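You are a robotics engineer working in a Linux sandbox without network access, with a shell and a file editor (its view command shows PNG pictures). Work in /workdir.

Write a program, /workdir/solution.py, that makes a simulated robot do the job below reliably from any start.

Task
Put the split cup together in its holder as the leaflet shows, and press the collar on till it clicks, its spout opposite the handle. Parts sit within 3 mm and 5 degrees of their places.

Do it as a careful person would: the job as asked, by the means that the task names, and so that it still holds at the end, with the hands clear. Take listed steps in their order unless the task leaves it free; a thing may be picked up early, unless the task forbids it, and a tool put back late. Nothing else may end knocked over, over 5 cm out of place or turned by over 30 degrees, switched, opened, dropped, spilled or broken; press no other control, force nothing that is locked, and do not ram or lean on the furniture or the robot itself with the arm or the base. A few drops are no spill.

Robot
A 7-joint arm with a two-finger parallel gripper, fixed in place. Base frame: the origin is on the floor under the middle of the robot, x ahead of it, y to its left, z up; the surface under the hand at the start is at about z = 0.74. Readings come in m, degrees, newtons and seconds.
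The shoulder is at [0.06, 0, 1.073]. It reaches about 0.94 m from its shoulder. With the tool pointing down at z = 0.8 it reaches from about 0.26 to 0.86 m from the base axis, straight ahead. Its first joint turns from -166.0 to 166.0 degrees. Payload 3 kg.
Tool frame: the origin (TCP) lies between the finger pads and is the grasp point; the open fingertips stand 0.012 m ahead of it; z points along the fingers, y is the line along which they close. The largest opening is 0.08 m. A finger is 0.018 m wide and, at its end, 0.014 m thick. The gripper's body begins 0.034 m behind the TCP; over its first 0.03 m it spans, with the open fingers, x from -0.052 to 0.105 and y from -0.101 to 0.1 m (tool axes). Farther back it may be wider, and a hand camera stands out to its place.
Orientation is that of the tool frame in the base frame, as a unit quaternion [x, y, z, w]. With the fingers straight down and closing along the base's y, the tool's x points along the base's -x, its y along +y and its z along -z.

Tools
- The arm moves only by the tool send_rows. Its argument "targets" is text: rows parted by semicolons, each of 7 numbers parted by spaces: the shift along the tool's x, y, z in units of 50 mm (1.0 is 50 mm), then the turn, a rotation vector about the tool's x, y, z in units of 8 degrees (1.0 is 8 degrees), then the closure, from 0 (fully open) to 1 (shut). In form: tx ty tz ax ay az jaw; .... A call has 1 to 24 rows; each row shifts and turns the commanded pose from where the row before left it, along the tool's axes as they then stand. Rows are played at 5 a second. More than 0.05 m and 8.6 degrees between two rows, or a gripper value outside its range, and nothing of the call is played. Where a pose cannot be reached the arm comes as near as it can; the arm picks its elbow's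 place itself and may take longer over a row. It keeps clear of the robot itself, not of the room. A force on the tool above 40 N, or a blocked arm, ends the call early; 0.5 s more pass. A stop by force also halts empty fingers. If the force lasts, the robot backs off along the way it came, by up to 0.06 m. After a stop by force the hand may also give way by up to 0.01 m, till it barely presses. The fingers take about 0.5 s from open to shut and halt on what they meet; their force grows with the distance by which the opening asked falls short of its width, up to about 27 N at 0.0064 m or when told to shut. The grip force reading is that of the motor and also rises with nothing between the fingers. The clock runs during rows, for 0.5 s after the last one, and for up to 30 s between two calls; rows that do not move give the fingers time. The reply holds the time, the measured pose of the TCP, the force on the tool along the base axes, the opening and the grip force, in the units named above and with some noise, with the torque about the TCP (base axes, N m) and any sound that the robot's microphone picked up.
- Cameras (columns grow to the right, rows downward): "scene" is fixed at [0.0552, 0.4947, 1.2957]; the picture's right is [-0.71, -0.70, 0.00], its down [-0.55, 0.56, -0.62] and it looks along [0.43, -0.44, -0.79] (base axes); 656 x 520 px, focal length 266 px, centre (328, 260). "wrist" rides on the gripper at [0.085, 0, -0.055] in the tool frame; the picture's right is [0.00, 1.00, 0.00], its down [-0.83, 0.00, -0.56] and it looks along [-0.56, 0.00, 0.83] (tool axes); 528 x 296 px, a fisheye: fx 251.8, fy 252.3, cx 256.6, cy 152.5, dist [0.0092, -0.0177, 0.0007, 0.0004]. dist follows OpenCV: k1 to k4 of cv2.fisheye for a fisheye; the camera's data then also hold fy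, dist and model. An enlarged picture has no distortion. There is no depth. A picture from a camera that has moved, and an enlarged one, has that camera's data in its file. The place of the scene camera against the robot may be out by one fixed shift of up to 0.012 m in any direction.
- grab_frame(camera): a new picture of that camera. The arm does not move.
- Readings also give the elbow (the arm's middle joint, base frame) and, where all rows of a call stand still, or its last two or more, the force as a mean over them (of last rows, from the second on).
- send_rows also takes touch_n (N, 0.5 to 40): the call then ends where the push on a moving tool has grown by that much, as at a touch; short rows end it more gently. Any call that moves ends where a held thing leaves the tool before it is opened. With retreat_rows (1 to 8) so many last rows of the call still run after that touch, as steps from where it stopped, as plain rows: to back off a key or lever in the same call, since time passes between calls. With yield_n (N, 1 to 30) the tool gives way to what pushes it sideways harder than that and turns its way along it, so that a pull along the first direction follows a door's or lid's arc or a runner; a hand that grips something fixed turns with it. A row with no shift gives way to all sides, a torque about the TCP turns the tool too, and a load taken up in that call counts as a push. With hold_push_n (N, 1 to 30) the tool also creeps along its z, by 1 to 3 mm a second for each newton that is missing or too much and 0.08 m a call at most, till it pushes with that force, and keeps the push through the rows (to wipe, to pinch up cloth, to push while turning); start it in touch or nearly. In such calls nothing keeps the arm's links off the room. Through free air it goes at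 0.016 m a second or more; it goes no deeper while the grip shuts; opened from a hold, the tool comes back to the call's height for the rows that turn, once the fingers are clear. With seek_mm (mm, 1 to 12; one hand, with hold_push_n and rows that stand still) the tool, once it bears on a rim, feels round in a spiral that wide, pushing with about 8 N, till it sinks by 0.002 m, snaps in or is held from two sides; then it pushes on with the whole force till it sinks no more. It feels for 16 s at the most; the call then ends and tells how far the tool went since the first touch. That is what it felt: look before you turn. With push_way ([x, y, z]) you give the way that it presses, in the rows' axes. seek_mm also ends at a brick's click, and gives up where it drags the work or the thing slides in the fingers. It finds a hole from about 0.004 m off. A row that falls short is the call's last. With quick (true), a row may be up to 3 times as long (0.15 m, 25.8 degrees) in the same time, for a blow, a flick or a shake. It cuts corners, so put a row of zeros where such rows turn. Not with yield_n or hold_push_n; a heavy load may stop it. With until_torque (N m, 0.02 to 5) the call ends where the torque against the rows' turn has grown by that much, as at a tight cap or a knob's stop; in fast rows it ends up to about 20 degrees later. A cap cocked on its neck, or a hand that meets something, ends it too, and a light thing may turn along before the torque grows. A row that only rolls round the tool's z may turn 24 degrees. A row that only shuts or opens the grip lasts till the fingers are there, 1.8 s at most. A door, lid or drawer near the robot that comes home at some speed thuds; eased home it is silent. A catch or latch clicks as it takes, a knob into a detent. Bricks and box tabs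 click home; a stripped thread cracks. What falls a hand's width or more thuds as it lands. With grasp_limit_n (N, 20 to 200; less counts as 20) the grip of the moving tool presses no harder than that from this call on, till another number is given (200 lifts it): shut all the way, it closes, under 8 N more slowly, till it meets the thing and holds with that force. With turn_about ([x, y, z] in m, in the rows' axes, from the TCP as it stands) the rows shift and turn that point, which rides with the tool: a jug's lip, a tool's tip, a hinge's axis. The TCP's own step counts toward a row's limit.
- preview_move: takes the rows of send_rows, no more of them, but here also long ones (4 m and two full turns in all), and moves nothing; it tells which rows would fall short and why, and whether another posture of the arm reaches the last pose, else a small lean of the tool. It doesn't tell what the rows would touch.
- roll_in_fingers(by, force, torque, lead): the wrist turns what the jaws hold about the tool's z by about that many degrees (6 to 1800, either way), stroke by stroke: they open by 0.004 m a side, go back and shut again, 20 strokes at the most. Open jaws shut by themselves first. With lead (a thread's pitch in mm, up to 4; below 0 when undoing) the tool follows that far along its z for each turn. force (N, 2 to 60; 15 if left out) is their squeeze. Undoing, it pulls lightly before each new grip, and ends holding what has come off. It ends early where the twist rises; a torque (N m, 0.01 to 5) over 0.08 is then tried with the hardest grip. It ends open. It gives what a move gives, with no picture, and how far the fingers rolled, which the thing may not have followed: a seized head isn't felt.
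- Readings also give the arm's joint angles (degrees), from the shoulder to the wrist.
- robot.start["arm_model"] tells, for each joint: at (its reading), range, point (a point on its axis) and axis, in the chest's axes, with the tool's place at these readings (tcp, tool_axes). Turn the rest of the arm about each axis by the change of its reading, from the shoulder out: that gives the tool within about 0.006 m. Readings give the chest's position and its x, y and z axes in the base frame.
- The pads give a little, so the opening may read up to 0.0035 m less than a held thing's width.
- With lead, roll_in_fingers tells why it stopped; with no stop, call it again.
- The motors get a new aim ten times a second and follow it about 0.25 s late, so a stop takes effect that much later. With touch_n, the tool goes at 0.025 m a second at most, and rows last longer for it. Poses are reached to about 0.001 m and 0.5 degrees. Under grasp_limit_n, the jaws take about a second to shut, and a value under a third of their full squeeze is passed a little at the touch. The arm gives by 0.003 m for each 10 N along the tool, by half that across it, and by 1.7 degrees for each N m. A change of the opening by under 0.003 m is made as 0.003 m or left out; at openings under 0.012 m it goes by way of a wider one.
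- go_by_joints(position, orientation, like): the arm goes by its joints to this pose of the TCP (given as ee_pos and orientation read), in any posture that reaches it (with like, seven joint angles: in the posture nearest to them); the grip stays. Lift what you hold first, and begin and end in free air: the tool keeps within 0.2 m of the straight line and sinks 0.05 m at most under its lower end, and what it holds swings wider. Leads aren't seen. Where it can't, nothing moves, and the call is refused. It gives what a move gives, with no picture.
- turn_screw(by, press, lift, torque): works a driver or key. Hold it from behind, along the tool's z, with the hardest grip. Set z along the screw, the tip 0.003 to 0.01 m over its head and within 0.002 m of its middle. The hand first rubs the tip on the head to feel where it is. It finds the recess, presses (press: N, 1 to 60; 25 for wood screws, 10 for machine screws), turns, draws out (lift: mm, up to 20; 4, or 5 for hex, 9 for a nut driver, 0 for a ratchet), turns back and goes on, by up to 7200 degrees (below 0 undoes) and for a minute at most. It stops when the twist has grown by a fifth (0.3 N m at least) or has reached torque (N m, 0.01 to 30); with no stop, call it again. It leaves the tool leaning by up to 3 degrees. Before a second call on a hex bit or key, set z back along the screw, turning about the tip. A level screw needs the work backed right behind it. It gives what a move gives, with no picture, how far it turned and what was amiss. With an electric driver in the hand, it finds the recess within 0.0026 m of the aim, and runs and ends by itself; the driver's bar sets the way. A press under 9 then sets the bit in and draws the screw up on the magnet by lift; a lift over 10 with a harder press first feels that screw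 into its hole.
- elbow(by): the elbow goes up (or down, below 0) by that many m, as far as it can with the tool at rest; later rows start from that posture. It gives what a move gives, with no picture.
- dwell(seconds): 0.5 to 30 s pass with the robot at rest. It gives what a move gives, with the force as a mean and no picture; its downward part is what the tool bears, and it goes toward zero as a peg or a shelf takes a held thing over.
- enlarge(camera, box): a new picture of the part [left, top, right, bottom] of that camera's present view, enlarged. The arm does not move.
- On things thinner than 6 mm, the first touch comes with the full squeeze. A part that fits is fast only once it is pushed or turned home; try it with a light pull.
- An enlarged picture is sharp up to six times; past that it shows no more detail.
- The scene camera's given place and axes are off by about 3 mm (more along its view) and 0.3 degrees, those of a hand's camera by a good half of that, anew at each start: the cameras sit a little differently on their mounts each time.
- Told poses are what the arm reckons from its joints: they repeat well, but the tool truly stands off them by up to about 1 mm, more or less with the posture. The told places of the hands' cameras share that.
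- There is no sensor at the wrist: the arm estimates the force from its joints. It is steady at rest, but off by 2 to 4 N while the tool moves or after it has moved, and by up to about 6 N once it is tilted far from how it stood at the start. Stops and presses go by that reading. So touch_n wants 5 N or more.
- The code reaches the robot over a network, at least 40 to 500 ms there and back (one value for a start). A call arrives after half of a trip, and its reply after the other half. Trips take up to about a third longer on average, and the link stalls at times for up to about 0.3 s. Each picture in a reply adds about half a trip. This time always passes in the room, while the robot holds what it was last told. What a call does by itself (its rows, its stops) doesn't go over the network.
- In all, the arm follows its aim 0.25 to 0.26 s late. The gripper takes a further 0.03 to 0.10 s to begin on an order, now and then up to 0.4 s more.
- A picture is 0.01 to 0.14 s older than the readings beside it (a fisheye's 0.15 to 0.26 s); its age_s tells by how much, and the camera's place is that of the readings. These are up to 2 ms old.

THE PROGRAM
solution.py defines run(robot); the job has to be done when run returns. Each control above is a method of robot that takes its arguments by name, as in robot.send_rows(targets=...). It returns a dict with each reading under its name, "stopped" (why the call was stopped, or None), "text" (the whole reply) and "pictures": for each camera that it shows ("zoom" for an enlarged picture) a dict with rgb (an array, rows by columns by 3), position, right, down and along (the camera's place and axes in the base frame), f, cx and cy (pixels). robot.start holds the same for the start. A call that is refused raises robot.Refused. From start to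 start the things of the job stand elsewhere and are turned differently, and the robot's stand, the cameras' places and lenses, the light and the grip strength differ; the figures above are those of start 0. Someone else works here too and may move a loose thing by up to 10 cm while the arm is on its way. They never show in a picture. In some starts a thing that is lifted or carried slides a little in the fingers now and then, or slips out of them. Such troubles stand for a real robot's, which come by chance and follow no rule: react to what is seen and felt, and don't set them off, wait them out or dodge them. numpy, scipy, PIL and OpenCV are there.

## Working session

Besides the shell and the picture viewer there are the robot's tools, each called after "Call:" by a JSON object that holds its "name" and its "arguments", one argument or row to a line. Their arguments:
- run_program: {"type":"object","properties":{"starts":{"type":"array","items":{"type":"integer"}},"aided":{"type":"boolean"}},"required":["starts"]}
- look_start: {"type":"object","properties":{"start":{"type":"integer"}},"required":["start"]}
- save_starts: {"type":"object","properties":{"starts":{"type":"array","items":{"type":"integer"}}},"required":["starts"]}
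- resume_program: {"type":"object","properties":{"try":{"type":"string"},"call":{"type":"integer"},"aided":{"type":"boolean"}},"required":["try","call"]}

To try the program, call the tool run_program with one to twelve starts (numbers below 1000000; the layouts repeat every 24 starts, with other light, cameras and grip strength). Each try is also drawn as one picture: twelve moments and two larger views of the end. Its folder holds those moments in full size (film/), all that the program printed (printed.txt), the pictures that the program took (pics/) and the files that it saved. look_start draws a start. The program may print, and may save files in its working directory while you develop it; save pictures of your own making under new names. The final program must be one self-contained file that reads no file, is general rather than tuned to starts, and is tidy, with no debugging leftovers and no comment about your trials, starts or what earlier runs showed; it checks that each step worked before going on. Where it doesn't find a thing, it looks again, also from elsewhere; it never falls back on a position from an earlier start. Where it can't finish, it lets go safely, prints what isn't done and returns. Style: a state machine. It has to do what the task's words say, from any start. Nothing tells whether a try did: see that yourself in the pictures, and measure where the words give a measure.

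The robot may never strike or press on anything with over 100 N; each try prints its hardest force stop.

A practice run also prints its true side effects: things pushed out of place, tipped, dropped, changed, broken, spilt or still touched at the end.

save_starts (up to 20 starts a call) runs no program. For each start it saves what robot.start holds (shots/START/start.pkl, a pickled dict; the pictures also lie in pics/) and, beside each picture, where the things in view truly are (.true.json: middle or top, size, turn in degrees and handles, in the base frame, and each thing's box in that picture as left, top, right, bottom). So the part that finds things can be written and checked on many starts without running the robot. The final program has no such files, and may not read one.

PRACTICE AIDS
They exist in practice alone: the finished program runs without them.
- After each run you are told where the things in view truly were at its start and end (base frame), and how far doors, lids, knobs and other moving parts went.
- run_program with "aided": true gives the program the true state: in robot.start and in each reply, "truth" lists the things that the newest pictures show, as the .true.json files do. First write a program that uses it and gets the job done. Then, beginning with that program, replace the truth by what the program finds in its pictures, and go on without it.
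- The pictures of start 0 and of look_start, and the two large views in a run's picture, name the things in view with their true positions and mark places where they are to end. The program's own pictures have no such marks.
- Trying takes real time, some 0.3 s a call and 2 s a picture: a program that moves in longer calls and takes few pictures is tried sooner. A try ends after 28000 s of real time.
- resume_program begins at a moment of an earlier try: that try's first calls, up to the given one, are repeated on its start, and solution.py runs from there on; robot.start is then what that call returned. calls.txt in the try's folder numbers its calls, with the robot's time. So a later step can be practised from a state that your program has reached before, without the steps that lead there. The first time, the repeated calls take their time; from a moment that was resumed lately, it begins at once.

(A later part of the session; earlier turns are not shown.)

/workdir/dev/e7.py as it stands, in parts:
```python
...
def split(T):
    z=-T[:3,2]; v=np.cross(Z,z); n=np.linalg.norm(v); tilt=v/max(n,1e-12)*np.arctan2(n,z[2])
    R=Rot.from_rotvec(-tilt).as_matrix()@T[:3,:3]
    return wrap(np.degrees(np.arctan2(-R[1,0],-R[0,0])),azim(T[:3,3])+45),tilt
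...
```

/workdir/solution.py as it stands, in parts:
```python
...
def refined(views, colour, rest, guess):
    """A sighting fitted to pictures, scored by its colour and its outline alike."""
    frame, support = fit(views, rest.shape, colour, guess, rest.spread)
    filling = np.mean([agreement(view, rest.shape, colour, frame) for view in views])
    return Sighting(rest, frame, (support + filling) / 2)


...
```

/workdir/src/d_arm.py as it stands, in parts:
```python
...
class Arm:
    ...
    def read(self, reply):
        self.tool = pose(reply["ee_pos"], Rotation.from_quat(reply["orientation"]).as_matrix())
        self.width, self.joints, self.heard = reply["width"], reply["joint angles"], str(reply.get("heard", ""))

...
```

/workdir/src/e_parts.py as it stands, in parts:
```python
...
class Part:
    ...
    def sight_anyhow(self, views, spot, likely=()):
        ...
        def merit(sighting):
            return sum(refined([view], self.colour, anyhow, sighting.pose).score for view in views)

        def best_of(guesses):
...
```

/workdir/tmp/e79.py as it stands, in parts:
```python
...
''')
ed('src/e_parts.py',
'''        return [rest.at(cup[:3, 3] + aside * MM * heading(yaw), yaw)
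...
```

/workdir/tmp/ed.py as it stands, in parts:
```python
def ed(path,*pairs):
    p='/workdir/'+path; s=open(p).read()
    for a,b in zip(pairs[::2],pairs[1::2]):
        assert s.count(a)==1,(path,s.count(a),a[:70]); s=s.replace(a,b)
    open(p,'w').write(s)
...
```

```bash
cd /workdir/tmp && python3 - <<'E'
from ed import ed
ed('src/e_parts.py',
'''            return sum(refined([view], self.colour, anyhow, sighting.pose).score for view in views)
''','''            return sum(sighting.score + refined([view], self.colour, anyhow, sighting.pose).score for view in views)
''')
E
cd .. && dev/build.sh && (echo "DROP=([0,1,2,3,4],False,(0.1,0.95))"; cat dev/drop.py) >> solution.py
```

```text
1747 solution.py
```

Call:
{"name": "run_program", "arguments": {
  "starts": [26,33,38,25,28,30,31,34,35,37,39,41]
}}

```text
start 26: the program ran to its end; ended at 544 s after 297 calls; force stops 0; side effects: none; picture: runs/079_start26/film.png
truly, at the start (base frame, m): short divider middle [0.521, 0.583, 0.775], turned -17.0 degrees; medium divider middle [0.492, 0.491, 0.775], turned -17.0 degrees; long divider middle [0.53, 0.613, 0.775], turned -17.0 degrees; medium divider middle [0.511, 0.552, 0.775], turned -17.0 degrees; short divider middle [0.501, 0.522, 0.775], turned -17.0 degrees; slide-in handle middle [0.617, 0.281, 0.756], turned 173.0 degrees; spout collar middle [0.788, 0.326, 0.752], turned -160.0 degrees
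truly, at the end (base frame, m): short divider middle [0.69, 0.471, 0.779], turned 136.0 degrees; medium divider middle [0.678, 0.459, 0.779], turned 136.0 degrees; long divider middle [0.666, 0.447, 0.779], turned 136.0 degrees; medium divider middle [0.654, 0.435, 0.779], turned 136.0 degrees; short divider middle [0.643, 0.422, 0.779], turned 136.0 degrees; slide-in handle middle [0.721, 0.394, 0.782], turned -44.0 degrees; spout collar middle [0.663, 0.45, 0.812], turned -44.0 degrees; split cup body middle [0.669, 0.444, 0.777], turned -44.0 degrees; slotted block middle [0.485, 0.557, 0.751], turned -27.0 degrees; split cup leaflet middle [0.851, 0.645, 0.873], turned -62.0 degrees
Done: the dividers and the handle are in their seats, and the collar has clicked. END t544 calls 297

start 33: the program ran to its end; ended at 489 s after 278 calls; force stops 0; side effects: none; picture: runs/079_start33/film.png
truly, at the start (base frame, m): short divider middle [0.549, 0.558, 0.775], turned -80.0 degrees; medium divider middle [0.454, 0.542, 0.775], turned -80.0 degrees; long divider middle [0.58, 0.564, 0.775], turned -80.0 degrees; medium divider middle [0.517, 0.553, 0.775], turned -80.0 degrees; short divider middle [0.486, 0.547, 0.775], turned -80.0 degrees; slide-in handle middle [0.495, 0.366, 0.756], turned 91.0 degrees; spout collar middle [0.663, 0.202, 0.752], turned -26.0 degrees; pouring strainer middle [0.235, 0.581, 0.757], turned -45.0 degrees; slotted block middle [0.517, 0.553, 0.751], turned -80.0 degrees; drip tray middle [0.359, 0.705, 0.747], turned -45.0 degrees
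truly, at the end (base frame, m): short divider middle [0.608, 0.388, 0.779], turned -45.0 degrees; medium divider middle [0.644, 0.423, 0.779], turned -45.0 degrees; long divider middle [0.631, 0.411, 0.779], turned -45.0 degrees; medium divider middle [0.62, 0.399, 0.779], turned -45.0 degrees; short divider middle [0.655, 0.436, 0.779], turned 135.0 degrees; slide-in handle middle [0.686, 0.358, 0.782], turned -45.0 degrees; spout collar middle [0.628, 0.415, 0.812], turned -46.0 degrees; split cup body middle [0.634, 0.409, 0.777], turned -45.0 degrees; slotted block middle [0.518, 0.553, 0.751], turned -80.0 degrees; split cup leaflet middle [0.83, 0.575, 0.873], turned -35.0 degrees
Done: the dividers and the handle are in their seats, and the collar has clicked. END t489 calls 278

start 38: the program ran to its end; ended at 562 s after 315 calls; force stops 0; side effects: none; picture: runs/079_start38/film.png
truly, at the start (base frame, m): short divider middle [0.413, 0.507, 0.775], turned -35.0 degrees; medium divider middle [0.359, 0.428, 0.775], turned -35.0 degrees; long divider middle [0.432, 0.533, 0.775], turned -35.0 degrees; medium divider middle [0.395, 0.481, 0.775], turned -35.0 degrees; short divider middle [0.377, 0.454, 0.775], turned -35.0 degrees; slide-in handle middle [0.341, 0.303, 0.756], turned -21.0 degrees; spout collar middle [0.614, 0.205, 0.752], turned 178.0 degrees; split cup body middle [0.528, 0.373, 0.777], turned -45.0 degrees; slotted block middle [0.395, 0.481, 0.751], turned -35.0 degrees; pouring strainer middle [0.129, 0.546, 0.757], turned -45.0 degrees
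truly, at the end (base frame, m): short divider middle [0.501, 0.353, 0.779], turned -45.0 degrees; medium divider middle [0.537, 0.389, 0.779], turned 135.0 degrees; long divider middle [0.525, 0.376, 0.779], turned 135.0 degrees; medium divider middle [0.513, 0.364, 0.779], turned 135.0 degrees; short divider middle [0.549, 0.401, 0.779], turned 135.0 degrees; slide-in handle middle [0.579, 0.322, 0.782], turned -45.0 degrees; spout collar middle [0.522, 0.379, 0.812], turned -46.0 degrees; split cup body middle [0.528, 0.374, 0.777], turned -45.0 degrees; slotted block middle [0.389, 0.485, 0.751], turned -31.0 degrees; split cup leaflet middle [0.713, 0.589, 0.873], turned -53.0 degrees
Done: the dividers and the handle are in their seats, and the collar has clicked. END t562 calls 315

start 25: the program ran to its end; ended at 665 s after 423 calls; force stops 0; side effects: none; picture: runs/079_start25/film.png
truly, at the start (base frame, m): short divider middle [0.018, 0.774, 0.775], turned -9.0 degrees; medium divider middle [0.003, 0.679, 0.775], turned -9.0 degrees; long divider middle [0.023, 0.805, 0.775], turned -9.0 degrees; medium divider middle [0.013, 0.742, 0.775], turned -9.0 degrees; short divider middle [0.008, 0.711, 0.775], turned -9.0 degrees; slide-in handle middle [0.328, 0.603, 0.756], turned 172.0 degrees; spout collar middle [0.383, 0.771, 0.752], turned -176.0 degrees
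truly, at the end (base frame, m): short divider middle [0.207, 0.753, 0.779], turned 2.0 degrees; medium divider middle [0.206, 0.804, 0.779], turned 2.0 degrees; long divider middle [0.205, 0.787, 0.779], turned 2.0 degrees; medium divider middle [0.207, 0.77, 0.779], turned 2.0 degrees; short divider middle [0.205, 0.821, 0.779], turned -178.0 degrees; slide-in handle middle [0.282, 0.789, 0.782], turned 2.0 degrees; spout collar middle [0.201, 0.787, 0.812], turned 2.0 degrees; split cup body middle [0.209, 0.787, 0.777], turned 2.0 degrees; split cup leaflet middle [0.215, 1.03, 0.873], turned 15.0 degrees; slotted block middle [0.012, 0.743, 0.751], turned -8.0 degrees
Done: the dividers and the handle are in their seats, and the collar has clicked. END t665 calls 423

start 28: the program ran to its end; ended at 467 s after 288 calls; force stops 0; side effects: none; picture: runs/079_start28/film.png
truly, at the start (base frame, m): short divider middle [0.024, 0.758, 0.775], turned 1.0 degrees; medium divider middle [0.026, 0.662, 0.775], turned 1.0 degrees; long divider middle [0.024, 0.79, 0.775], turned 1.0 degrees; medium divider middle [0.025, 0.726, 0.775], turned 1.0 degrees; short divider middle [0.025, 0.694, 0.775], turned 1.0 degrees; slide-in handle middle [0.106, 0.517, 0.756], turned -70.0 degrees; spout collar middle [0.226, 0.536, 0.752], turned -2.0 degrees; split cup body middle [0.209, 0.687, 0.777], turned 0.0 degrees; slotted block middle [0.025, 0.726, 0.751], turned 1.0 degrees
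truly, at the end (base frame, m): short divider middle [0.205, 0.722, 0.779], turned -179.0 degrees; medium divider middle [0.206, 0.705, 0.779], turned -180.0 degrees; long divider middle [0.206, 0.687, 0.779], turned -179.0 degrees; medium divider middle [0.206, 0.671, 0.779], turned -179.0 degrees; short divider middle [0.206, 0.654, 0.779], turned -179.0 degrees; slide-in handle middle [0.282, 0.688, 0.782], turned 1.0 degrees; spout collar middle [0.201, 0.687, 0.812], turned 0.0 degrees; split cup body middle [0.209, 0.688, 0.777], turned 1.0 degrees; slotted block middle [0.022, 0.725, 0.751], turned 0.0 degrees; split cup leaflet middle [0.189, 0.96, 0.873], turned 8.0 degrees
Done: the dividers and the handle are in their seats, and the collar has clicked. END t467 calls 288

start 30: the program ran to its end; ended at 417 s after 248 calls; force stops 0; side effects: none; picture: runs/079_start30/film.png
truly, at the start (base frame, m): short divider middle [0.499, 0.544, 0.775], turned -38.0 degrees; medium divider middle [0.439, 0.469, 0.775], turned -38.0 degrees; long divider middle [0.519, 0.569, 0.775], turned -38.0 degrees; medium divider middle [0.479, 0.519, 0.775], turned -38.0 degrees; short divider middle [0.459, 0.494, 0.775], turned -38.0 degrees; slide-in handle middle [0.738, 0.199, 0.756], turned -117.0 degrees; spout collar middle [0.801, 0.319, 0.752], turned -158.0 degrees; pouring strainer middle [0.27, 0.617, 0.757], turned -45.0 degrees
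truly, at the end (base frame, m): short divider middle [0.643, 0.422, 0.779], turned 136.0 degrees; medium divider middle [0.679, 0.459, 0.779], turned 136.0 degrees; long divider middle [0.667, 0.447, 0.779], turned 136.0 degrees; medium divider middle [0.655, 0.434, 0.779], turned 136.0 degrees; short divider middle [0.69, 0.471, 0.779], turned 136.0 degrees; slide-in handle middle [0.721, 0.393, 0.782], turned -44.0 degrees; spout collar middle [0.664, 0.45, 0.812], turned -44.0 degrees; split cup body middle [0.669, 0.444, 0.777], turned -44.0 degrees; slotted block middle [0.479, 0.519, 0.751], turned -38.0 degrees; split cup leaflet middle [0.867, 0.635, 0.873], turned -45.0 degrees
Done: the dividers and the handle are in their seats, and the collar has clicked. END t417 calls 248

start 31: the program ran to its end; ended at 1054 s after 576 calls; force stops 0; side effects: none; picture: runs/079_start31/film.png
truly, at the start (base frame, m): short divider middle [0.466, 0.462, 0.775], turned -80.0 degrees; medium divider middle [0.372, 0.445, 0.775], turned -80.0 degrees; long divider middle [0.498, 0.468, 0.775], turned -80.0 degrees; medium divider middle [0.435, 0.457, 0.775], turned -80.0 degrees; short divider middle [0.403, 0.451, 0.775], turned -80.0 degrees; slide-in handle middle [0.419, 0.151, 0.756], turned -106.0 degrees; spout collar middle [0.586, 0.122, 0.752], turned 61.0 degrees; split cup body middle [0.528, 0.302, 0.777], turned -45.0 degrees
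truly, at the end (base frame, m): short divider middle [0.549, 0.329, 0.779], turned -46.0 degrees; medium divider middle [0.537, 0.317, 0.779], turned -46.0 degrees; long divider middle [0.525, 0.26, 0.809], turned -180.0 degrees; medium divider middle [0.511, 0.294, 0.779], turned -46.0 degrees; short divider middle [0.5, 0.281, 0.779], turned -46.0 degrees; slide-in handle middle [0.419, 0.151, 0.756], turned -106.0 degrees; spout collar middle [0.586, 0.122, 0.752], turned 61.0 degrees; split cup body middle [0.527, 0.303, 0.777], turned -46.0 degrees; slotted block middle [0.434, 0.457, 0.751], turned -80.0 degrees; split cup leaflet middle [0.713, 0.512, 0.873], turned -54.0 degrees
Not done: long divider, handle, collar END t1054 calls 576

start 34: the program ran to its end; ended at 387 s after 251 calls; force stops 0; side effects: none; picture: runs/079_start34/film.png
truly, at the start (base frame, m): short divider middle [0.091, 0.677, 0.775], turned 3.0 degrees; medium divider middle [0.096, 0.581, 0.775], turned 3.0 degrees; long divider middle [0.09, 0.709, 0.775], turned 3.0 degrees; medium divider middle [0.093, 0.645, 0.775], turned 3.0 degrees; short divider middle [0.094, 0.613, 0.775], turned 3.0 degrees; slide-in handle middle [0.404, 0.606, 0.756], turned -99.0 degrees; spout collar middle [0.436, 0.707, 0.752], turned 180.0 degrees; pouring strainer middle [-0.145, 0.577, 0.757], turned 0.0 degrees; small white canvas middle [-0.365, 0.647, 0.748], turned 0.0 degrees
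truly, at the end (base frame, m): short divider middle [0.256, 0.704, 0.779], turned -179.0 degrees; medium divider middle [0.255, 0.755, 0.779], turned -179.0 degrees; long divider middle [0.255, 0.738, 0.779], turned -179.0 degrees; medium divider middle [0.256, 0.721, 0.779], turned -179.0 degrees; short divider middle [0.255, 0.772, 0.779], turned -180.0 degrees; slide-in handle middle [0.332, 0.739, 0.782], turned 1.0 degrees; spout collar middle [0.251, 0.738, 0.812], turned 1.0 degrees; split cup body middle [0.259, 0.738, 0.777], turned 1.0 degrees; split cup leaflet middle [0.225, 0.955, 0.873], turned 12.0 degrees; slotted block middle [0.093, 0.644, 0.751], turned 3.0 degrees
Done: the dividers and the handle are in their seats, and the collar has clicked. END t388 calls 251

start 35: the program ran to its end; ended at 379 s after 237 calls; force stops 0; side effects: none; picture: runs/079_start35/film.png
truly, at the start (base frame, m): short divider middle [0.345, 0.526, 0.775], turned -10.0 degrees; medium divider middle [0.329, 0.431, 0.775], turned -10.0 degrees; long divider middle [0.351, 0.557, 0.775], turned -10.0 degrees; medium divider middle [0.34, 0.494, 0.775], turned -10.0 degrees; short divider middle [0.335, 0.463, 0.775], turned -10.0 degrees; slide-in handle middle [0.571, 0.271, 0.756], turned -83.0 degrees; spout collar middle [0.688, 0.353, 0.752], turned 135.0 degrees; pouring strainer middle [0.129, 0.617, 0.757], turned -45.0 degrees; slotted block middle [0.34, 0.494, 0.751], turned -10.0 degrees; drip tray middle [0.253, 0.74, 0.747], turned -45.0 degrees; small white canvas middle [0.023, 0.822, 0.748], turned -45.0 degrees
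truly, at the end (base frame, m): short divider middle [0.549, 0.471, 0.779], turned -45.0 degrees; medium divider middle [0.538, 0.459, 0.779], turned 135.0 degrees; long divider middle [0.525, 0.447, 0.779], turned 135.0 degrees; medium divider middle [0.514, 0.435, 0.779], turned 135.0 degrees; short divider middle [0.501, 0.423, 0.779], turned 135.0 degrees; slide-in handle middle [0.579, 0.393, 0.782], turned -45.0 degrees; spout collar middle [0.522, 0.45, 0.812], turned -45.0 degrees; split cup body middle [0.528, 0.444, 0.777], turned -45.0 degrees; slotted block middle [0.34, 0.492, 0.751], turned -10.0 degrees; split cup leaflet middle [0.75, 0.63, 0.873], turned -55.0 degrees
Done: the dividers and the handle are in their seats, and the collar has clicked. END t379 calls 237

start 37: the program ran to its end; ended at 612 s after 309 calls; force stops 0; side effects: none; picture: runs/079_start37/film.png
truly, at the start (base frame, m): short divider middle [0.045, 0.707, 0.775], turned -35.0 degrees; medium divider middle [-0.01, 0.629, 0.775], turned -35.0 degrees; long divider middle [0.064, 0.734, 0.775], turned -35.0 degrees; medium divider middle [0.027, 0.681, 0.775], turned -35.0 degrees; short divider middle [0.009, 0.655, 0.775], turned -35.0 degrees; slide-in handle middle [0.373, 0.599, 0.756], turned 9.0 degrees; spout collar middle [0.38, 0.712, 0.752], turned -2.0 degrees
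truly, at the end (base frame, m): short divider middle [0.205, 0.771, 0.779], turned 0.0 degrees; medium divider middle [0.205, 0.754, 0.779], turned 0.0 degrees; long divider middle [0.205, 0.738, 0.779], turned 0.0 degrees; medium divider middle [0.205, 0.72, 0.779], turned 0.0 degrees; short divider middle [0.206, 0.703, 0.779], turned 1.0 degrees; slide-in handle middle [0.281, 0.738, 0.782], turned 0.0 degrees; spout collar middle [0.2, 0.737, 0.812], turned 1.0 degrees; split cup body middle [0.209, 0.737, 0.777], turned 0.0 degrees; split cup leaflet middle [0.163, 0.996, 0.873], turned 5.0 degrees; slotted block middle [-0.022, 0.6, 0.751], turned -54.0 degrees
Done: the dividers and the handle are in their seats, and the collar has clicked. END t612 calls 309

start 39: the program ran to its end; ended at 515 s after 278 calls; force stops 0; side effects: none; picture: runs/079_start39/film.png
truly, at the start (base frame, m): short divider middle [0.532, 0.595, 0.775], turned -8.0 degrees; medium divider middle [0.52, 0.5, 0.775], turned -8.0 degrees; long divider middle [0.536, 0.627, 0.775], turned -8.0 degrees; medium divider middle [0.528, 0.564, 0.775], turned -8.0 degrees; short divider middle [0.524, 0.532, 0.775], turned -8.0 degrees; slide-in handle middle [0.705, 0.483, 0.756], turned 159.0 degrees; spout collar middle [0.682, 0.2, 0.752], turned -39.0 degrees; pouring strainer middle [0.235, 0.581, 0.757], turned -45.0 degrees
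truly, at the end (base frame, m): short divider middle [0.656, 0.434, 0.779], turned 133.0 degrees; medium divider middle [0.644, 0.423, 0.779], turned 133.0 degrees; long divider middle [0.632, 0.412, 0.779], turned 133.0 degrees; medium divider middle [0.619, 0.4, 0.779], turned 133.0 degrees; short divider middle [0.606, 0.388, 0.779], turned 133.0 degrees; slide-in handle middle [0.683, 0.355, 0.782], turned -47.0 degrees; spout collar middle [0.629, 0.415, 0.812], turned -48.0 degrees; split cup body middle [0.634, 0.409, 0.777], turned -47.0 degrees; slotted block middle [0.528, 0.563, 0.751], turned -8.0 degrees; split cup leaflet middle [0.828, 0.57, 0.873], turned -43.0 degrees
Done: the dividers and the handle are in their seats, and the collar has clicked. END t515 calls 278

start 41: the program ran to its end; ended at 323 s after 194 calls; force stops 0; side effects: none; picture: runs/079_start41/film.png
truly, at the start (base frame, m): short divider middle [0.375, 0.523, 0.775], turned -46.0 degrees; medium divider middle [0.306, 0.456, 0.775], turned -46.0 degrees; long divider middle [0.398, 0.545, 0.775], turned -46.0 degrees; medium divider middle [0.352, 0.501, 0.775], turned -46.0 degrees; short divider middle [0.329, 0.478, 0.775], turned -46.0 degrees; slide-in handle middle [0.539, 0.519, 0.756], turned 96.0 degrees; spout collar middle [0.606, 0.3, 0.752], turned -104.0 degrees; split cup body middle [0.492, 0.409, 0.777], turned -45.0 degrees; slotted block middle [0.352, 0.501, 0.751], turned -46.0 degrees
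truly, at the end (base frame, m): short divider middle [0.513, 0.436, 0.779], turned -45.0 degrees; medium divider middle [0.502, 0.423, 0.779], turned -45.0 degrees; long divider middle [0.49, 0.412, 0.779], turned -45.0 degrees; medium divider middle [0.478, 0.399, 0.779], turned -45.0 degrees; short divider middle [0.466, 0.387, 0.779], turned -45.0 degrees; slide-in handle middle [0.544, 0.358, 0.782], turned -45.0 degrees; spout collar middle [0.487, 0.415, 0.812], turned -45.0 degrees; split cup body middle [0.493, 0.409, 0.777], turned -45.0 degrees; slotted block middle [0.352, 0.501, 0.751], turned -46.0 degrees; split cup leaflet middle [0.699, 0.62, 0.873], turned -37.0 degrees
Done: the dividers and the handle are in their seats, and the collar has clicked. END t323 calls 194
```

```bash
cd /workdir && python3 dev/sum.py 079 | cut -c1-200 | head -60; cat dev/resc.sh; dev/resc.sh 079_start31 150 | cut -c1-170
```

```text
25 OK t665  sho:faglAR.f?ZfaglAI.f?ZD?ZVSCUlAI. han:fagbfaglAI.H. col:faglAIAIAIAIAIAIAIAI.f?ZVS?aglAI.P. | lon/pinch#21 sup 0.52 | med/lift#68 slid -12.1 | sho/align#95 OFF DROP short divider 4 9 | s
26 OK t544  sho:faglAR.f?ZVbf?ZfaglAI.f?ZVbf?ZD?ZVSCUlAI. | med/lift#71 slid -11.4 | sho/align#98 OFF DROP short divider 17 23 | sho/align#98 sup 0.01 | sho/salvage#112 touch [0.2, -0.9, -28.3] [-0.7,
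28 OK t467  lon:sG.fagbfagbfaglAI. med:faglAI.faglAR.f?Zf?ZD?ZVSCUlAI. | lon/grasp#19 touch [0.4, 0.8, -16.2] [-0.4, -0.1, -1.9] | lon/grasp#29 touch [0.4, -2.3, -8.4] [-0.6, -0.8, -1.5] | med/align#9
30 OK t417  sho:faglAI.faglAR.f?ZVSCUlAI. han:fagbfaglAI. col:faaglAI.P. | sho/align#122 OFF DROP short divider 3 24 | sho/align#122 sup 0.00 | sho/align#165 slid -9.9
31 FAIL Not done: long divider, handle, collar t1054 lon:sG.faglAR.f?Zf?ZVSCR.f?ZVSCR.f?ZVSCR.f?ZVSCR.f?ZVSCR.f?ZVSCR.f?ZVSCR.f?ZVSCR.f?ZVSCR.f?ZVSCR.f?ZVSCR.f?ZVSCR.f?ZVSCR.f?ZVSCR.f?ZVSCR.f?ZVSCR.X 
33 OK t489  sho:faglAR.H.H.?ZVS?ZVSCUlAI.faglAI. | sho/align#97 OFF DROP short divider 6 8 | sho/align#97 sup 0.14 | sho/salvage#144 touch [0.4, 0.2, -3.4] [-0.9, -2.1, -0.7]
34 OK t388  sho:faglAR.f?ZVSCUlAI.faglAI. | sho/align#107 OFF DROP short divider 14 24 | sho/align#107 sup 0.00 | han/lift#194 sup 0.39
35 OK t379  sho:faglAR.f?ZVSCUlAI.faglAI. | sho/align#96 OFF DROP short divider 2 22 | sho/align#96 sup 0.00 | sho/salvage#109 touch [0.0, -0.1, -5.0] [-0.2, -0.8, 1.4]
37 OK t612  sho:faglAR.f?ZVbf?ZfaglAI.f?ZVbf?ZD?ZD?ZVSCUlAI. han:faaglAI. | sho/align#95 OFF DROP short divider 4 7 | sho/align#95 sup 0.01 | sho/salvage#108 touch [0.7, 0.3, -30.9] [1.3, -0.9, 1.4] |
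38 OK t562  sho:faglAIR.faglAR.f?ZVbf?ZD?ZD?ZVSR.f?ZVSCUlAI. | sho/insert#103 STOP stopped in row 7: the held thing left the tool; the commanded pos | sho/align#124 OFF DROP short divider 16 24 | sho/
39 OK t515  med:faglAR.f?ZVSCUlAI.H.faglAI. han:fagbfaglR.f?aglAI. | med/align#49 OFF DROP medium divider 17 22 | med/align#49 sup 0.04 | med/salvage#63 touch [-0.5, 0.1, -4.6] [-1.2, -0.2, 0.3] | han
41 OK t323  sho:faglAR.H.faglAI. | sho/pinch#92 sup 0.51 | sho/lift#94 slid -7.9 | sho/align#97 OFF DROP short divider 6 7 | sho/align#97 slid -40.6 | sho/align#97 sup 0.52 | sho/lift#115 slid -10.9
#!/bin/sh
# dev/resc.sh RUN [lines]: the rescue part of a run, short
sed -n '/OFF DROP/,$p' /workdir/runs/$1/out.txt | grep -v "mouth\|^lift\|^pinch\|^grasp\|^insert\|cup \[\|^align\|hold \|^inspect\|   grip \|OFF \[" | awk '/^[a-z]/{printf "\n%s",$0;next}{sub(/^ +/," ");printf "%s",$0}' | sed 's/ divider//; s/\.0\b//g' | grep -v "^find [a-z]* #[0-9]* t[0-9]*$" | head -${2:-40}; echo
 OFF DROP long 4 7
recover long #28 t37
search long #30 t38 sight t87 n177 [375, 373, 741] -170 0.92
size_up long #38 t52 Q [-38.7, 46.1, 85.5, 136.6, -58.7, 57.2, -62.5] plan [-20, 10, 29] w 0.058 tilt 0 goal [525, 288, 810]
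find medium #39 t52 Q [-38.7, 46.1, 85.5, 136.6, -58.7, 57.2, -62.5] sight t1 n89 [372, 445, 783] 100 0.77
approach medium #42 t65 sight t0 n90 [372, 446, 776] 100 0.88
find medium #63 t93 sight t1 n91 [432, 454, 783] 100 0.53
approach medium #65 t97 sight t1 n91 [433, 455, 776] 100 0.88
find short #86 t124 sight t1 n89 [463, 462, 783] 100 0.8
approach short #88 t128 sight t0 n90 [465, 461, 775] 100 0.83
find short #109 t155 sight t1 n89 [401, 444, 783] 99 0.76
approach short #111 t159 Q [-14, -27.4, 46.2, 146.2, 23.7, 55.7, -18.1] sight t4 n94 [403, 450, 775] -80 0.84
find long #134 t187 Q [-29.6, 29.3, 60.5, 126.7, -37.1, 44.3, -78.6]
search long #134 t187 Q [-29.6, 29.3, 60.5, 126.7, -37.1, 44.3, -78.6] sight t89 n1 [375, 372, 741] 10 0.94
size_up long #142 t202 Q [-61.5, -10.9, 109.6, 141.1, 17.6, 36.3, -115] plan [-20, 10, 29] w 0.058 tilt 0 goal [525, 289, 810]
salvage long #143 t202 Q [-61.5, -10.9, 109.6, 141.1, 17.6, 36.3, -115] touch [-0.2, -0.2, -5] [0.8, -1.1, 1.4]
set_down long #149 t221 Q [-84.4, -29.7, 142.5, 138, 45.9, 24.8, -171.7]
scoop long #156 t233 Q [-94.2, -26.7, 126.7, 132.3, 37.1, 37, -175.6]
recover long #159 t236 Q [-141.1, -13.9, 163.5, 136.1, 60.4, 34.8, -208.8]
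find long #162 t240 Q [-96.6, -24, 127.4, 127.5, 29.8, 41.1, -124.7]
search long #162 t240 Q [-96.6, -24, 127.4, 127.5, 29.8, 41.1, -124.7] sight t90 n0 [525, 260, 809] -0 0.91
size_up long #170 t255 Q [-96.3, -25.4, 126.5, 123.3, 29.3, 44.8, -122.1] plan [0, 10, 29] w 0.058 tilt 0 goal [525, 289, 810]
salvage long #171 t255 Q [-96.3, -25.4, 126.5, 123.3, 29.3, 44.8, -122.1]
set_down long #177 t278 Q [-108, -25.8, 139.1, 129.6, 30.2, 34.2, -171.3] touch [0.8, 0.1, -4.8] [-0.5, 0.4, 3.9]
scoop long #184 t288 Q [-106.5, -24.1, 137.3, 130.1, 29.7, 34.8, -171.4]
recover long #187 t292 Q [-141.4, -14.5, 163.4, 135.3, 60.7, 35.4, -209]
find long #190 t296 Q [-96.2, -24.2, 127, 127.4, 29.4, 41.3, -124.5]
search long #190 t296 Q [-96.2, -24.2, 127, 127.4, 29.4, 41.3, -124.5] sight t90 n180 [525, 260, 810] 180 0.89
size_up long #198 t311 Q [-96.2, -25.5, 126.4, 123.1, 29.2, 45.1, -121.8] plan [0, 10, 29] w 0.058 tilt 0 goal [525, 289, 810]
salvage long #199 t311 Q [-96.2, -25.5, 126.4, 123.1, 29.2, 45.1, -121.8]
set_down long #205 t333 Q [-107.7, -26, 138.7, 129.3, 31.2, 34.5, -172.4] touch [0.7, 0, -4.9] [-0.5, -2.4, 3.2]
scoop long #212 t343 Q [-106.5, -24.7, 136.9, 129.3, 30.3, 36.3, -172.2]
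recover long #215 t347 Q [-141.9, -14.6, 164.1, 135.2, 60.4, 35, -208.7]
find long #218 t351 Q [-96.6, -24.1, 127.4, 127.5, 29.9, 41.2, -124.8]
search long #218 t351 Q [-96.6, -24.1, 127.4, 127.5, 29.9, 41.2, -124.8] sight t90 n180 [525, 261, 810] 180 0.91
size_up long #226 t366 Q [-96, -25.6, 126.2, 123.3, 29.5, 44.8, -122.2] plan [0, 10, 29] w 0.058 tilt 0 goal [525, 289, 810]
salvage long #227 t366 Q [-96, -25.6, 126.2, 123.3, 29.5, 44.8, -122.2]
set_down long #233 t388 Q [-108.6, -25.7, 139.6, 129.3, 30.5, 34.4, -171.5] touch [0.4, -0.3, -5.1] [1.4, -0.6, 1.8]
scoop long #239 t398 Q [-107.3, -24.3, 137.8, 129.6, 29.8, 35.4, -171.9]
recover long #242 t401 Q [-142, -14.5, 164.1, 135.2, 60.2, 35.3, -208.4]
find long #245 t405 Q [-96.1, -24.1, 127, 127.5, 29.9, 41.2, -124.7]
search long #245 t405 Q [-96.1, -24.1, 127, 127.5, 29.9, 41.2, -124.7] sight t91 n179 [526, 260, 810] -180 0.84
size_up long #253 t420 Q [-95.8, -25.6, 126.1, 123.4, 29.3, 44.8, -121.8] plan [0, 10, 29] w 0.058 tilt 0 goal [525, 289, 810]
salvage long #254 t420 Q [-95.8, -25.6, 126.1, 123.4, 29.3, 44.8, -121.8]
set_down long #260 t441 Q [-108.3, -25.9, 139.2, 129.3, 30.1, 34.3, -171.7] touch [0.6, -0.2, -5.1] [1.5, -1.2, 4]
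scoop long #266 t451 Q [-106.9, -24.4, 137.5, 129.6, 29.5, 35.3, -171.6]
recover long #269 t454 Q [-141.2, -14.6, 163.3, 135.2, 60.5, 35.2, -208.5]
find long #272 t458 Q [-96, -24.3, 126.9, 127.4, 29.5, 41.4, -124.6]
search long #272 t458 Q [-96, -24.3, 126.9, 127.4, 29.5, 41.4, -124.6] sight t89 n1 [526, 260, 810] 0 0.88
size_up long #280 t473 Q [-95.9, -25.5, 126.2, 123.3, 29.4, 44.8, -122.2] plan [0, 10, 29] w 0.058 tilt 0 goal [525, 289, 810]
salvage long #281 t473 Q [-95.9, -25.5, 126.2, 123.3, 29.4, 44.8, -122.2]
set_down long #287 t495 Q [-107, -26.3, 138, 129, 30.5, 35.3, -171.8]
scoop long #294 t506 Q [-105.7, -24.9, 136.3, 129.4, 30, 36, -171.8]
recover long #297 t509 Q [-141.4, -14.3, 163.7, 135.5, 60.5, 34.7, -208.7]
find long #300 t513 Q [-96.7, -24.2, 127.4, 127.2, 29.8, 41.7, -124.8]
search long #300 t513 Q [-96.7, -24.2, 127.4, 127.2, 29.8, 41.7, -124.8] sight t90 n0 [526, 261, 809] 0 0.89
size_up long #308 t528 Q [-95.8, -25.7, 126, 123.3, 29.4, 45, -122.1] plan [0, 10, 29] w 0.058 tilt 0 goal [525, 289, 810]
salvage long #309 t528 Q [-95.8, -25.7, 126, 123.3, 29.4, 45, -122.1]
set_down long #315 t550 Q [-107.6, -26, 138.7, 129.4, 30.5, 34.1, -171.8]
scoop long #322 t561 Q [-106, -24.5, 136.7, 129.7, 29.5, 35.6, -171.3]
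recover long #325 t565 Q [-141.3, -14.5, 163.4, 135.3, 60.2, 35.2, -208.4]
find long #328 t569 Q [-96.2, -24.3, 127.1, 127.4, 29.7, 41.3, -124.3]
search long #328 t569 Q [-96.2, -24.3, 127.1, 127.4, 29.7, 41.3, -124.3] sight t90 n180 [525, 261, 809] -180 0.89
size_up long #336 t584 Q [-95.8, -25.7, 126, 123.3, 29.5, 45, -122.1] plan [0, 10, 29] w 0.058 tilt 0 goal [525, 289, 810]
salvage long #337 t584 Q [-95.8, -25.7, 126, 123.3, 29.5, 45, -122.1]
set_down long #343 t606 Q [-108.2, -25.8, 139.3, 129.5, 30.3, 34, -171.9] touch [0.8, -0.3, -4.5] [2.3, -0.4, 2.6]
scoop long #349 t615 Q [-106.8, -24.3, 137.5, 129.8, 29.7, 35.1, -171.8]
recover long #352 t619 Q [-141.5, -14.6, 163.5, 135.2, 60.8, 35.4, -209.1]
find long #355 t623 Q [-96.5, -24.1, 127.4, 127.4, 29.5, 41.3, -124.4]
search long #355 t623 Q [-96.5, -24.1, 127.4, 127.4, 29.5, 41.3, -124.4] sight t90 n180 [526, 260, 810] -180 0.89
size_up long #363 t638 Q [-95.8, -25.6, 126.1, 123.4, 29.7, 44.7, -122] plan [0, 10, 29] w 0.058 tilt 0 goal [525, 289, 810]
salvage long #364 t638 Q [-95.8, -25.6, 126.1, 123.4, 29.7, 44.7, -122]
set_down long #370 t658 Q [-107.8, -25.7, 138.9, 129.5, 30.1, 34.2, -171.9]
scoop long #377 t669 Q [-106, -24.5, 136.8, 129.6, 29.1, 35.7, -170.8]
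recover long #380 t673 Q [-141.3, -14.4, 163.5, 135.4, 60.8, 35.1, -208.8]
find long #383 t677 Q [-96, -24.2, 127, 127.5, 29.4, 41.2, -124.6]
search long #383 t677 Q [-96, -24.2, 127, 127.5, 29.4, 41.2, -124.6] sight t90 n0 [525, 260, 809] -0 0.89
size_up long #391 t692 Q [-96.1, -25.3, 126.3, 123.4, 29, 44.8, -121.9] plan [0, 10, 29] w 0.058 tilt 0 goal [525, 289, 810]
salvage long #392 t692 Q [-96.1, -25.3, 126.3, 123.4, 29, 44.8, -121.9]
set_down long #398 t713 Q [-107.6, -26.1, 138.6, 129.4, 31.4, 34.5, -172.3] touch [0.5, -0.7, -5.2] [1.5, 1, 2.1]
scoop long #404 t722 Q [-106.9, -24.5, 137.6, 129.5, 29.3, 35.4, -170.9]
recover long #407 t726 Q [-141.2, -14.4, 163.5, 135.5, 60.8, 34.8, -208.8]
find long #410 t729 Q [-96.2, -24, 127, 127.5, 29.8, 41.3, -125.1]
search long #410 t729 Q [-96.2, -24, 127, 127.5, 29.8, 41.3, -125.1] sight t90 n0 [526, 261, 810] -0 0.91
size_up long #418 t744 Q [-96.5, -25.1, 126.9, 123.7, 29.1, 44.3, -122.2] plan [0, 10, 29] w 0.058 tilt 0 goal [525, 289, 810]
salvage long #419 t744 Q [-96.5, -25.1, 126.9, 123.7, 29.1, 44.3, -122.2]
set_down long #425 t766 Q [-108.9, -25.7, 139.9, 129.4, 30.1, 34, -171.5] touch [0.5, -0.2, -5.1] [0.5, -0.4, 3.5]
scoop long #431 t775 Q [-107.1, -24.3, 137.7, 129.7, 29, 35.1, -171]
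recover long #434 t779 Q [-141.1, -14.7, 163.2, 135.1, 60.6, 35.3, -208.4]
find long #437 t783 Q [-96, -24, 126.9, 127.8, 29.7, 40.9, -125]
search long #437 t783 Q [-96, -24, 126.9, 127.8, 29.7, 40.9, -125] sight t90 n180 [525, 260, 810] 180 0.83
size_up long #445 t798 Q [-96, -25.5, 126.2, 123.2, 29.2, 45.1, -122.1] plan [0, 10, 29] w 0.058 tilt 0 goal [525, 289, 810]
salvage long #446 t798 Q [-96, -25.5, 126.2, 123.2, 29.2, 45.1, -122.1]
set_down long #452 t820 Q [-108.6, -25.9, 139.4, 129, 29.7, 35, -171.4] touch [0.2, -0.3, -4.8] [0.4, -1.4, 4.7]
scoop long #458 t829 Q [-107.3, -24.2, 137.9, 129.7, 29.5, 35.3, -171.7]
recover long #461 t832 Q [-141, -14.5, 163.1, 135.3, 60.4, 35.3, -208.4]
find long #464 t836 Q [-96.1, -24.3, 127, 127.5, 29.7, 41.1, -124.9]
search long #464 t836 Q [-96.1, -24.3, 127, 127.5, 29.7, 41.1, -124.9] sight t90 n0 [525, 261, 809] -0 0.92
size_up long #472 t851 Q [-95.8, -25.5, 126, 123.4, 29.6, 44.9, -122.2] plan [0, 10, 29] w 0.058 tilt 0 goal [525, 289, 810]
salvage long #473 t851 Q [-95.8, -25.5, 126, 123.4, 29.6, 44.9, -122.2]
set_down long #479 t873 Q [-108.1, -25.4, 139.2, 129.8, 30.1, 33.9, -171.4] touch [0.6, 0.2, -3.4] [0.9, -0.7, 3.8]
scoop long #486 t883 Q [-106.9, -24.2, 137.6, 130, 29.7, 34.8, -171.5]
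recover long #489 t886 Q [-141.5, -14.5, 163.6, 135.2, 60.5, 35.3, -208.8]
find long #492 t890 Q [-96.2, -24.1, 127.1, 127.6, 29.5, 40.9, -124.2]
search long #492 t890 Q [-96.2, -24.1, 127.1, 127.6, 29.5, 40.9, -124.2] sight t89 n1 [526, 260, 810] -0 0.88
size_up long #500 t905 Q [-95.8, -25.6, 126.1, 123.3, 29.3, 45, -122] plan [0, 10, 29] w 0.058 tilt 0 goal [525, 289, 810]
salvage long #501 t905 Q [-95.8, -25.6, 126.1, 123.3, 29.3, 45, -122]
set_down long #507 t927 Q [-107.3, -26.1, 138.3, 129.5, 31.6, 34.3, -172.5]
scoop long #513 t937 Q [-106.3, -24.5, 136.9, 129.5, 28.8, 35.6, -170.8]
recover long #516 t940 Q [-141.4, -14.5, 163.5, 135.3, 60.8, 35.2, -208.8]
find long #519 t944 Q [-96.2, -24.1, 127.1, 127.5, 29.2, 40.9, -124.3]
search long #519 t944 Q [-96.2, -24.1, 127.1, 127.5, 29.2, 40.9, -124.3] sight t90 n0 [526, 260, 810] 0 0.9
size_up long #527 t959 Q [-95.8, -25.5, 126.1, 123.6, 29.7, 44.4, -122.1] plan [0, 10, 29] w 0.058 tilt 0 goal [525, 289, 810]
salvage long #528 t959 Q [-95.8, -25.5, 126.1, 123.6, 29.7, 44.4, -122.1]
set_down long #534 t980 Q [-108.5, -25.6, 139.3, 129.1, 29.6, 35, -171.5]
scoop long #541 t991 Q [-106.9, -24.2, 137.4, 129.5, 29.3, 35.8, -170.9]
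recover long #544 t994 Q [-141.5, -14.4, 163.7, 135.5, 60.4, 34.8, -208.7]
find long #547 t999 Q [-96.8, -23.9, 127.6, 127.6, 29.7, 41.1, -124.9]
search long #547 t999 Q [-96.8, -23.9, 127.6, 127.6, 29.7, 41.1, -124.9] sight t90 n179 [526, 261, 809] 180 0.88
size_up long #555 t1014 Q [-95.9, -25.7, 126.2, 123.4, 29.6, 44.6, -122.2] plan [0, 10, 29] w 0.058 tilt 0 goal [525, 289, 810]
salvage long #556 t1014 Q [-95.9, -25.7, 126.2, 123.4, 29.6, 44.6, -122.2]
set_down long #562 t1035 Q [-108.2, -25.8, 139.2, 129.5, 30.5, 34, -171.5]
scoop long #569 t1045 Q [-106.4, -24.3, 137.1, 129.8, 29.2, 35.5, -171.2]
recover long #572 t1049 Q [-141.1, -14.4, 163.2, 135.3, 60.6, 35.3, -208.6]
give_up long #575 t1053 Q [-96.3, -24.2, 127.2, 127.4, 29.6, 41.2, -124.7]Not done: long divider, handle, collarEND t1054 calls 576
```

```bash
cd /workdir && grep -c REFUSED runs/079_start31/out.txt; grep REFUSED runs/079_start31/out.txt | sort | uniq -c | cut -c1-400; grep -h REFUSED runs/0[4-7]*/out.txt | cut -c1-200 | sed 's/[0-9.]\+/N/g' | sort | uniq -c; sed -n 128,165p runs/079_start31/calls.txt | tr '\n' ';'; sed -n '/^find long #134/,/^search long #162/p' runs/079_start31/out.txt | cut -c1-200
```

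```text
0
      2    REFUSED go_by_joints it found no way there; nothing moved
128 182.1 s send_rows;129 183.3 s send_rows;130 184.2 s send_rows;131 185.2 s send_rows;132 186.1 s send_rows;133 187.1 s send_rows;134 187.1 s enlarge;135 191.2 s send_rows;136 191.2 s grab_frame;137 194.4 s send_rows;138 194.4 s enlarge;139 197.8 s send_rows;140 197.9 s enlarge;141 201.7 s send_rows;142 201.7 s enlarge;143 204.8 s preview_move;144 206.7 s send_rows;145 212.2 s send_rows;146 216.7 s send_rows;147 217.7 s send_rows;148 219.4 s send_rows;149 221.1 s send_rows;150 222.5 s send_rows;151 224.6 s send_rows;152 225.6 s send_rows;153 229.6 s send_rows;154 230.5 s send_rows;155 231.7 s send_rows;156 232.6 s send_rows;157 233.6 s send_rows;158 235.4 s send_rows;159 236.4 s send_rows;160 237.3 s send_rows;161 240.3 s send_rows;162 240.4 s enlarge;163 244.4 s send_rows;164 244.5 s grab_frame;165 248.0 s send_rows;
```

```bash
cd /workdir && grep -c go_by runs/079_start31/calls.txt; sed -n '/^find long divider #134/,/^search long divider #162/p' runs/079_start31/out.txt | cut -c1-200; python3 - <<'E'
import re,glob,collections
# how often is the arm twisted, in natural runs
c=collections.Counter()
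for f in sorted(glob.glob('runs/0[5-7]*/out.txt')):
    t=open(f).read(); q=[abs(float(m.split(',')[2])) for m in re.findall(r'Q \[([^\]]*)\]',t)]
    if q and max(q)>100: print(f[5:-8],max(q),'Done' if 'Done:' in t else 'FAIL',sum(x>100 for x in q),end=' | ')
E
```

```text
2
find long divider #134 t187 Q [-29.6, 29.3, 60.5, 126.7, -37.1, 44.3, -78.6]
search long divider #134 t187 Q [-29.6, 29.3, 60.5, 126.7, -37.1, 44.3, -78.6]
   sight t89 n1 [375.0, 372.0, 741.0] 10.0 0.94
size_up long divider #142 t202 Q [-61.5, -10.9, 109.6, 141.1, 17.6, 36.3, -115.0]
   plan [-20.0, 10.0, 29.0] w 0.058 tilt 0.0 goal [525.0, 289.0, 810.0]
salvage long divider #143 t202 Q [-61.5, -10.9, 109.6, 141.1, 17.6, 36.3, -115.0]
   touch [-0.2, -0.2, -5.0] [0.8, -1.1, 1.4]
set_down long divider #149 t221 Q [-84.4, -29.7, 142.5, 138.0, 45.9, 24.8, -171.7]
scoop long divider #156 t233 Q [-94.2, -26.7, 126.7, 132.3, 37.1, 37.0, -175.6]
   OFF [-4.4, -14.0, 4.7, -10.2, -0.1, 0.1] [-141.1, -13.3, 163.5, 136.6, 59.9, 34.3, -208.6]
recover long divider #159 t236 Q [-141.1, -13.9, 163.5, 136.1, 60.4, 34.8, -208.8]
inspect long divider #160 t237 Q [-139.8, -11.1, 161.9, 136.8, 57.2, 35.7, -205.6]
   cup [525.3, 306.1] -45.09 mount [0.4, -0.2, -3.0]
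find long divider #162 t240 Q [-96.6, -24.0, 127.4, 127.5, 29.8, 41.1, -124.7]
search long divider #162 t240 Q [-96.6, -24.0, 127.4, 127.5, 29.8, 41.1, -124.7]
054_start14 142.2 FAIL 8 | 054_start19 143.8 Done 14 | 054_start20 140.9 FAIL 3 | 054_start21 149.3 Done 53 | 055_start0 144.5 Done 25 | 055_start14 142.5 Done 11 | 055_start3 142.4 FAIL 7 | 056_start3 141.9 FAIL 1 | 059_start158 142.2 Done 7 | 059_start163 141.0 Done 7 | 059_start165 145.2 Done 11 | 059_start166 142.5 Done 7 | 060_start175 147.3 Done 10 | 063_start19 140.9 Done 7 | 063_start22 142.2 Done 7 | 074_start21 144.4 Done 4 | 076_start31 143.2 Done 7 | 076_start35 143.1 Done 19 | 076_start38 143.0 FAIL 11 | 076_start45 142.5 Done 11 | 079_start31 164.1 FAIL 127 | 079_start38 141.2 Done 7 | 
```

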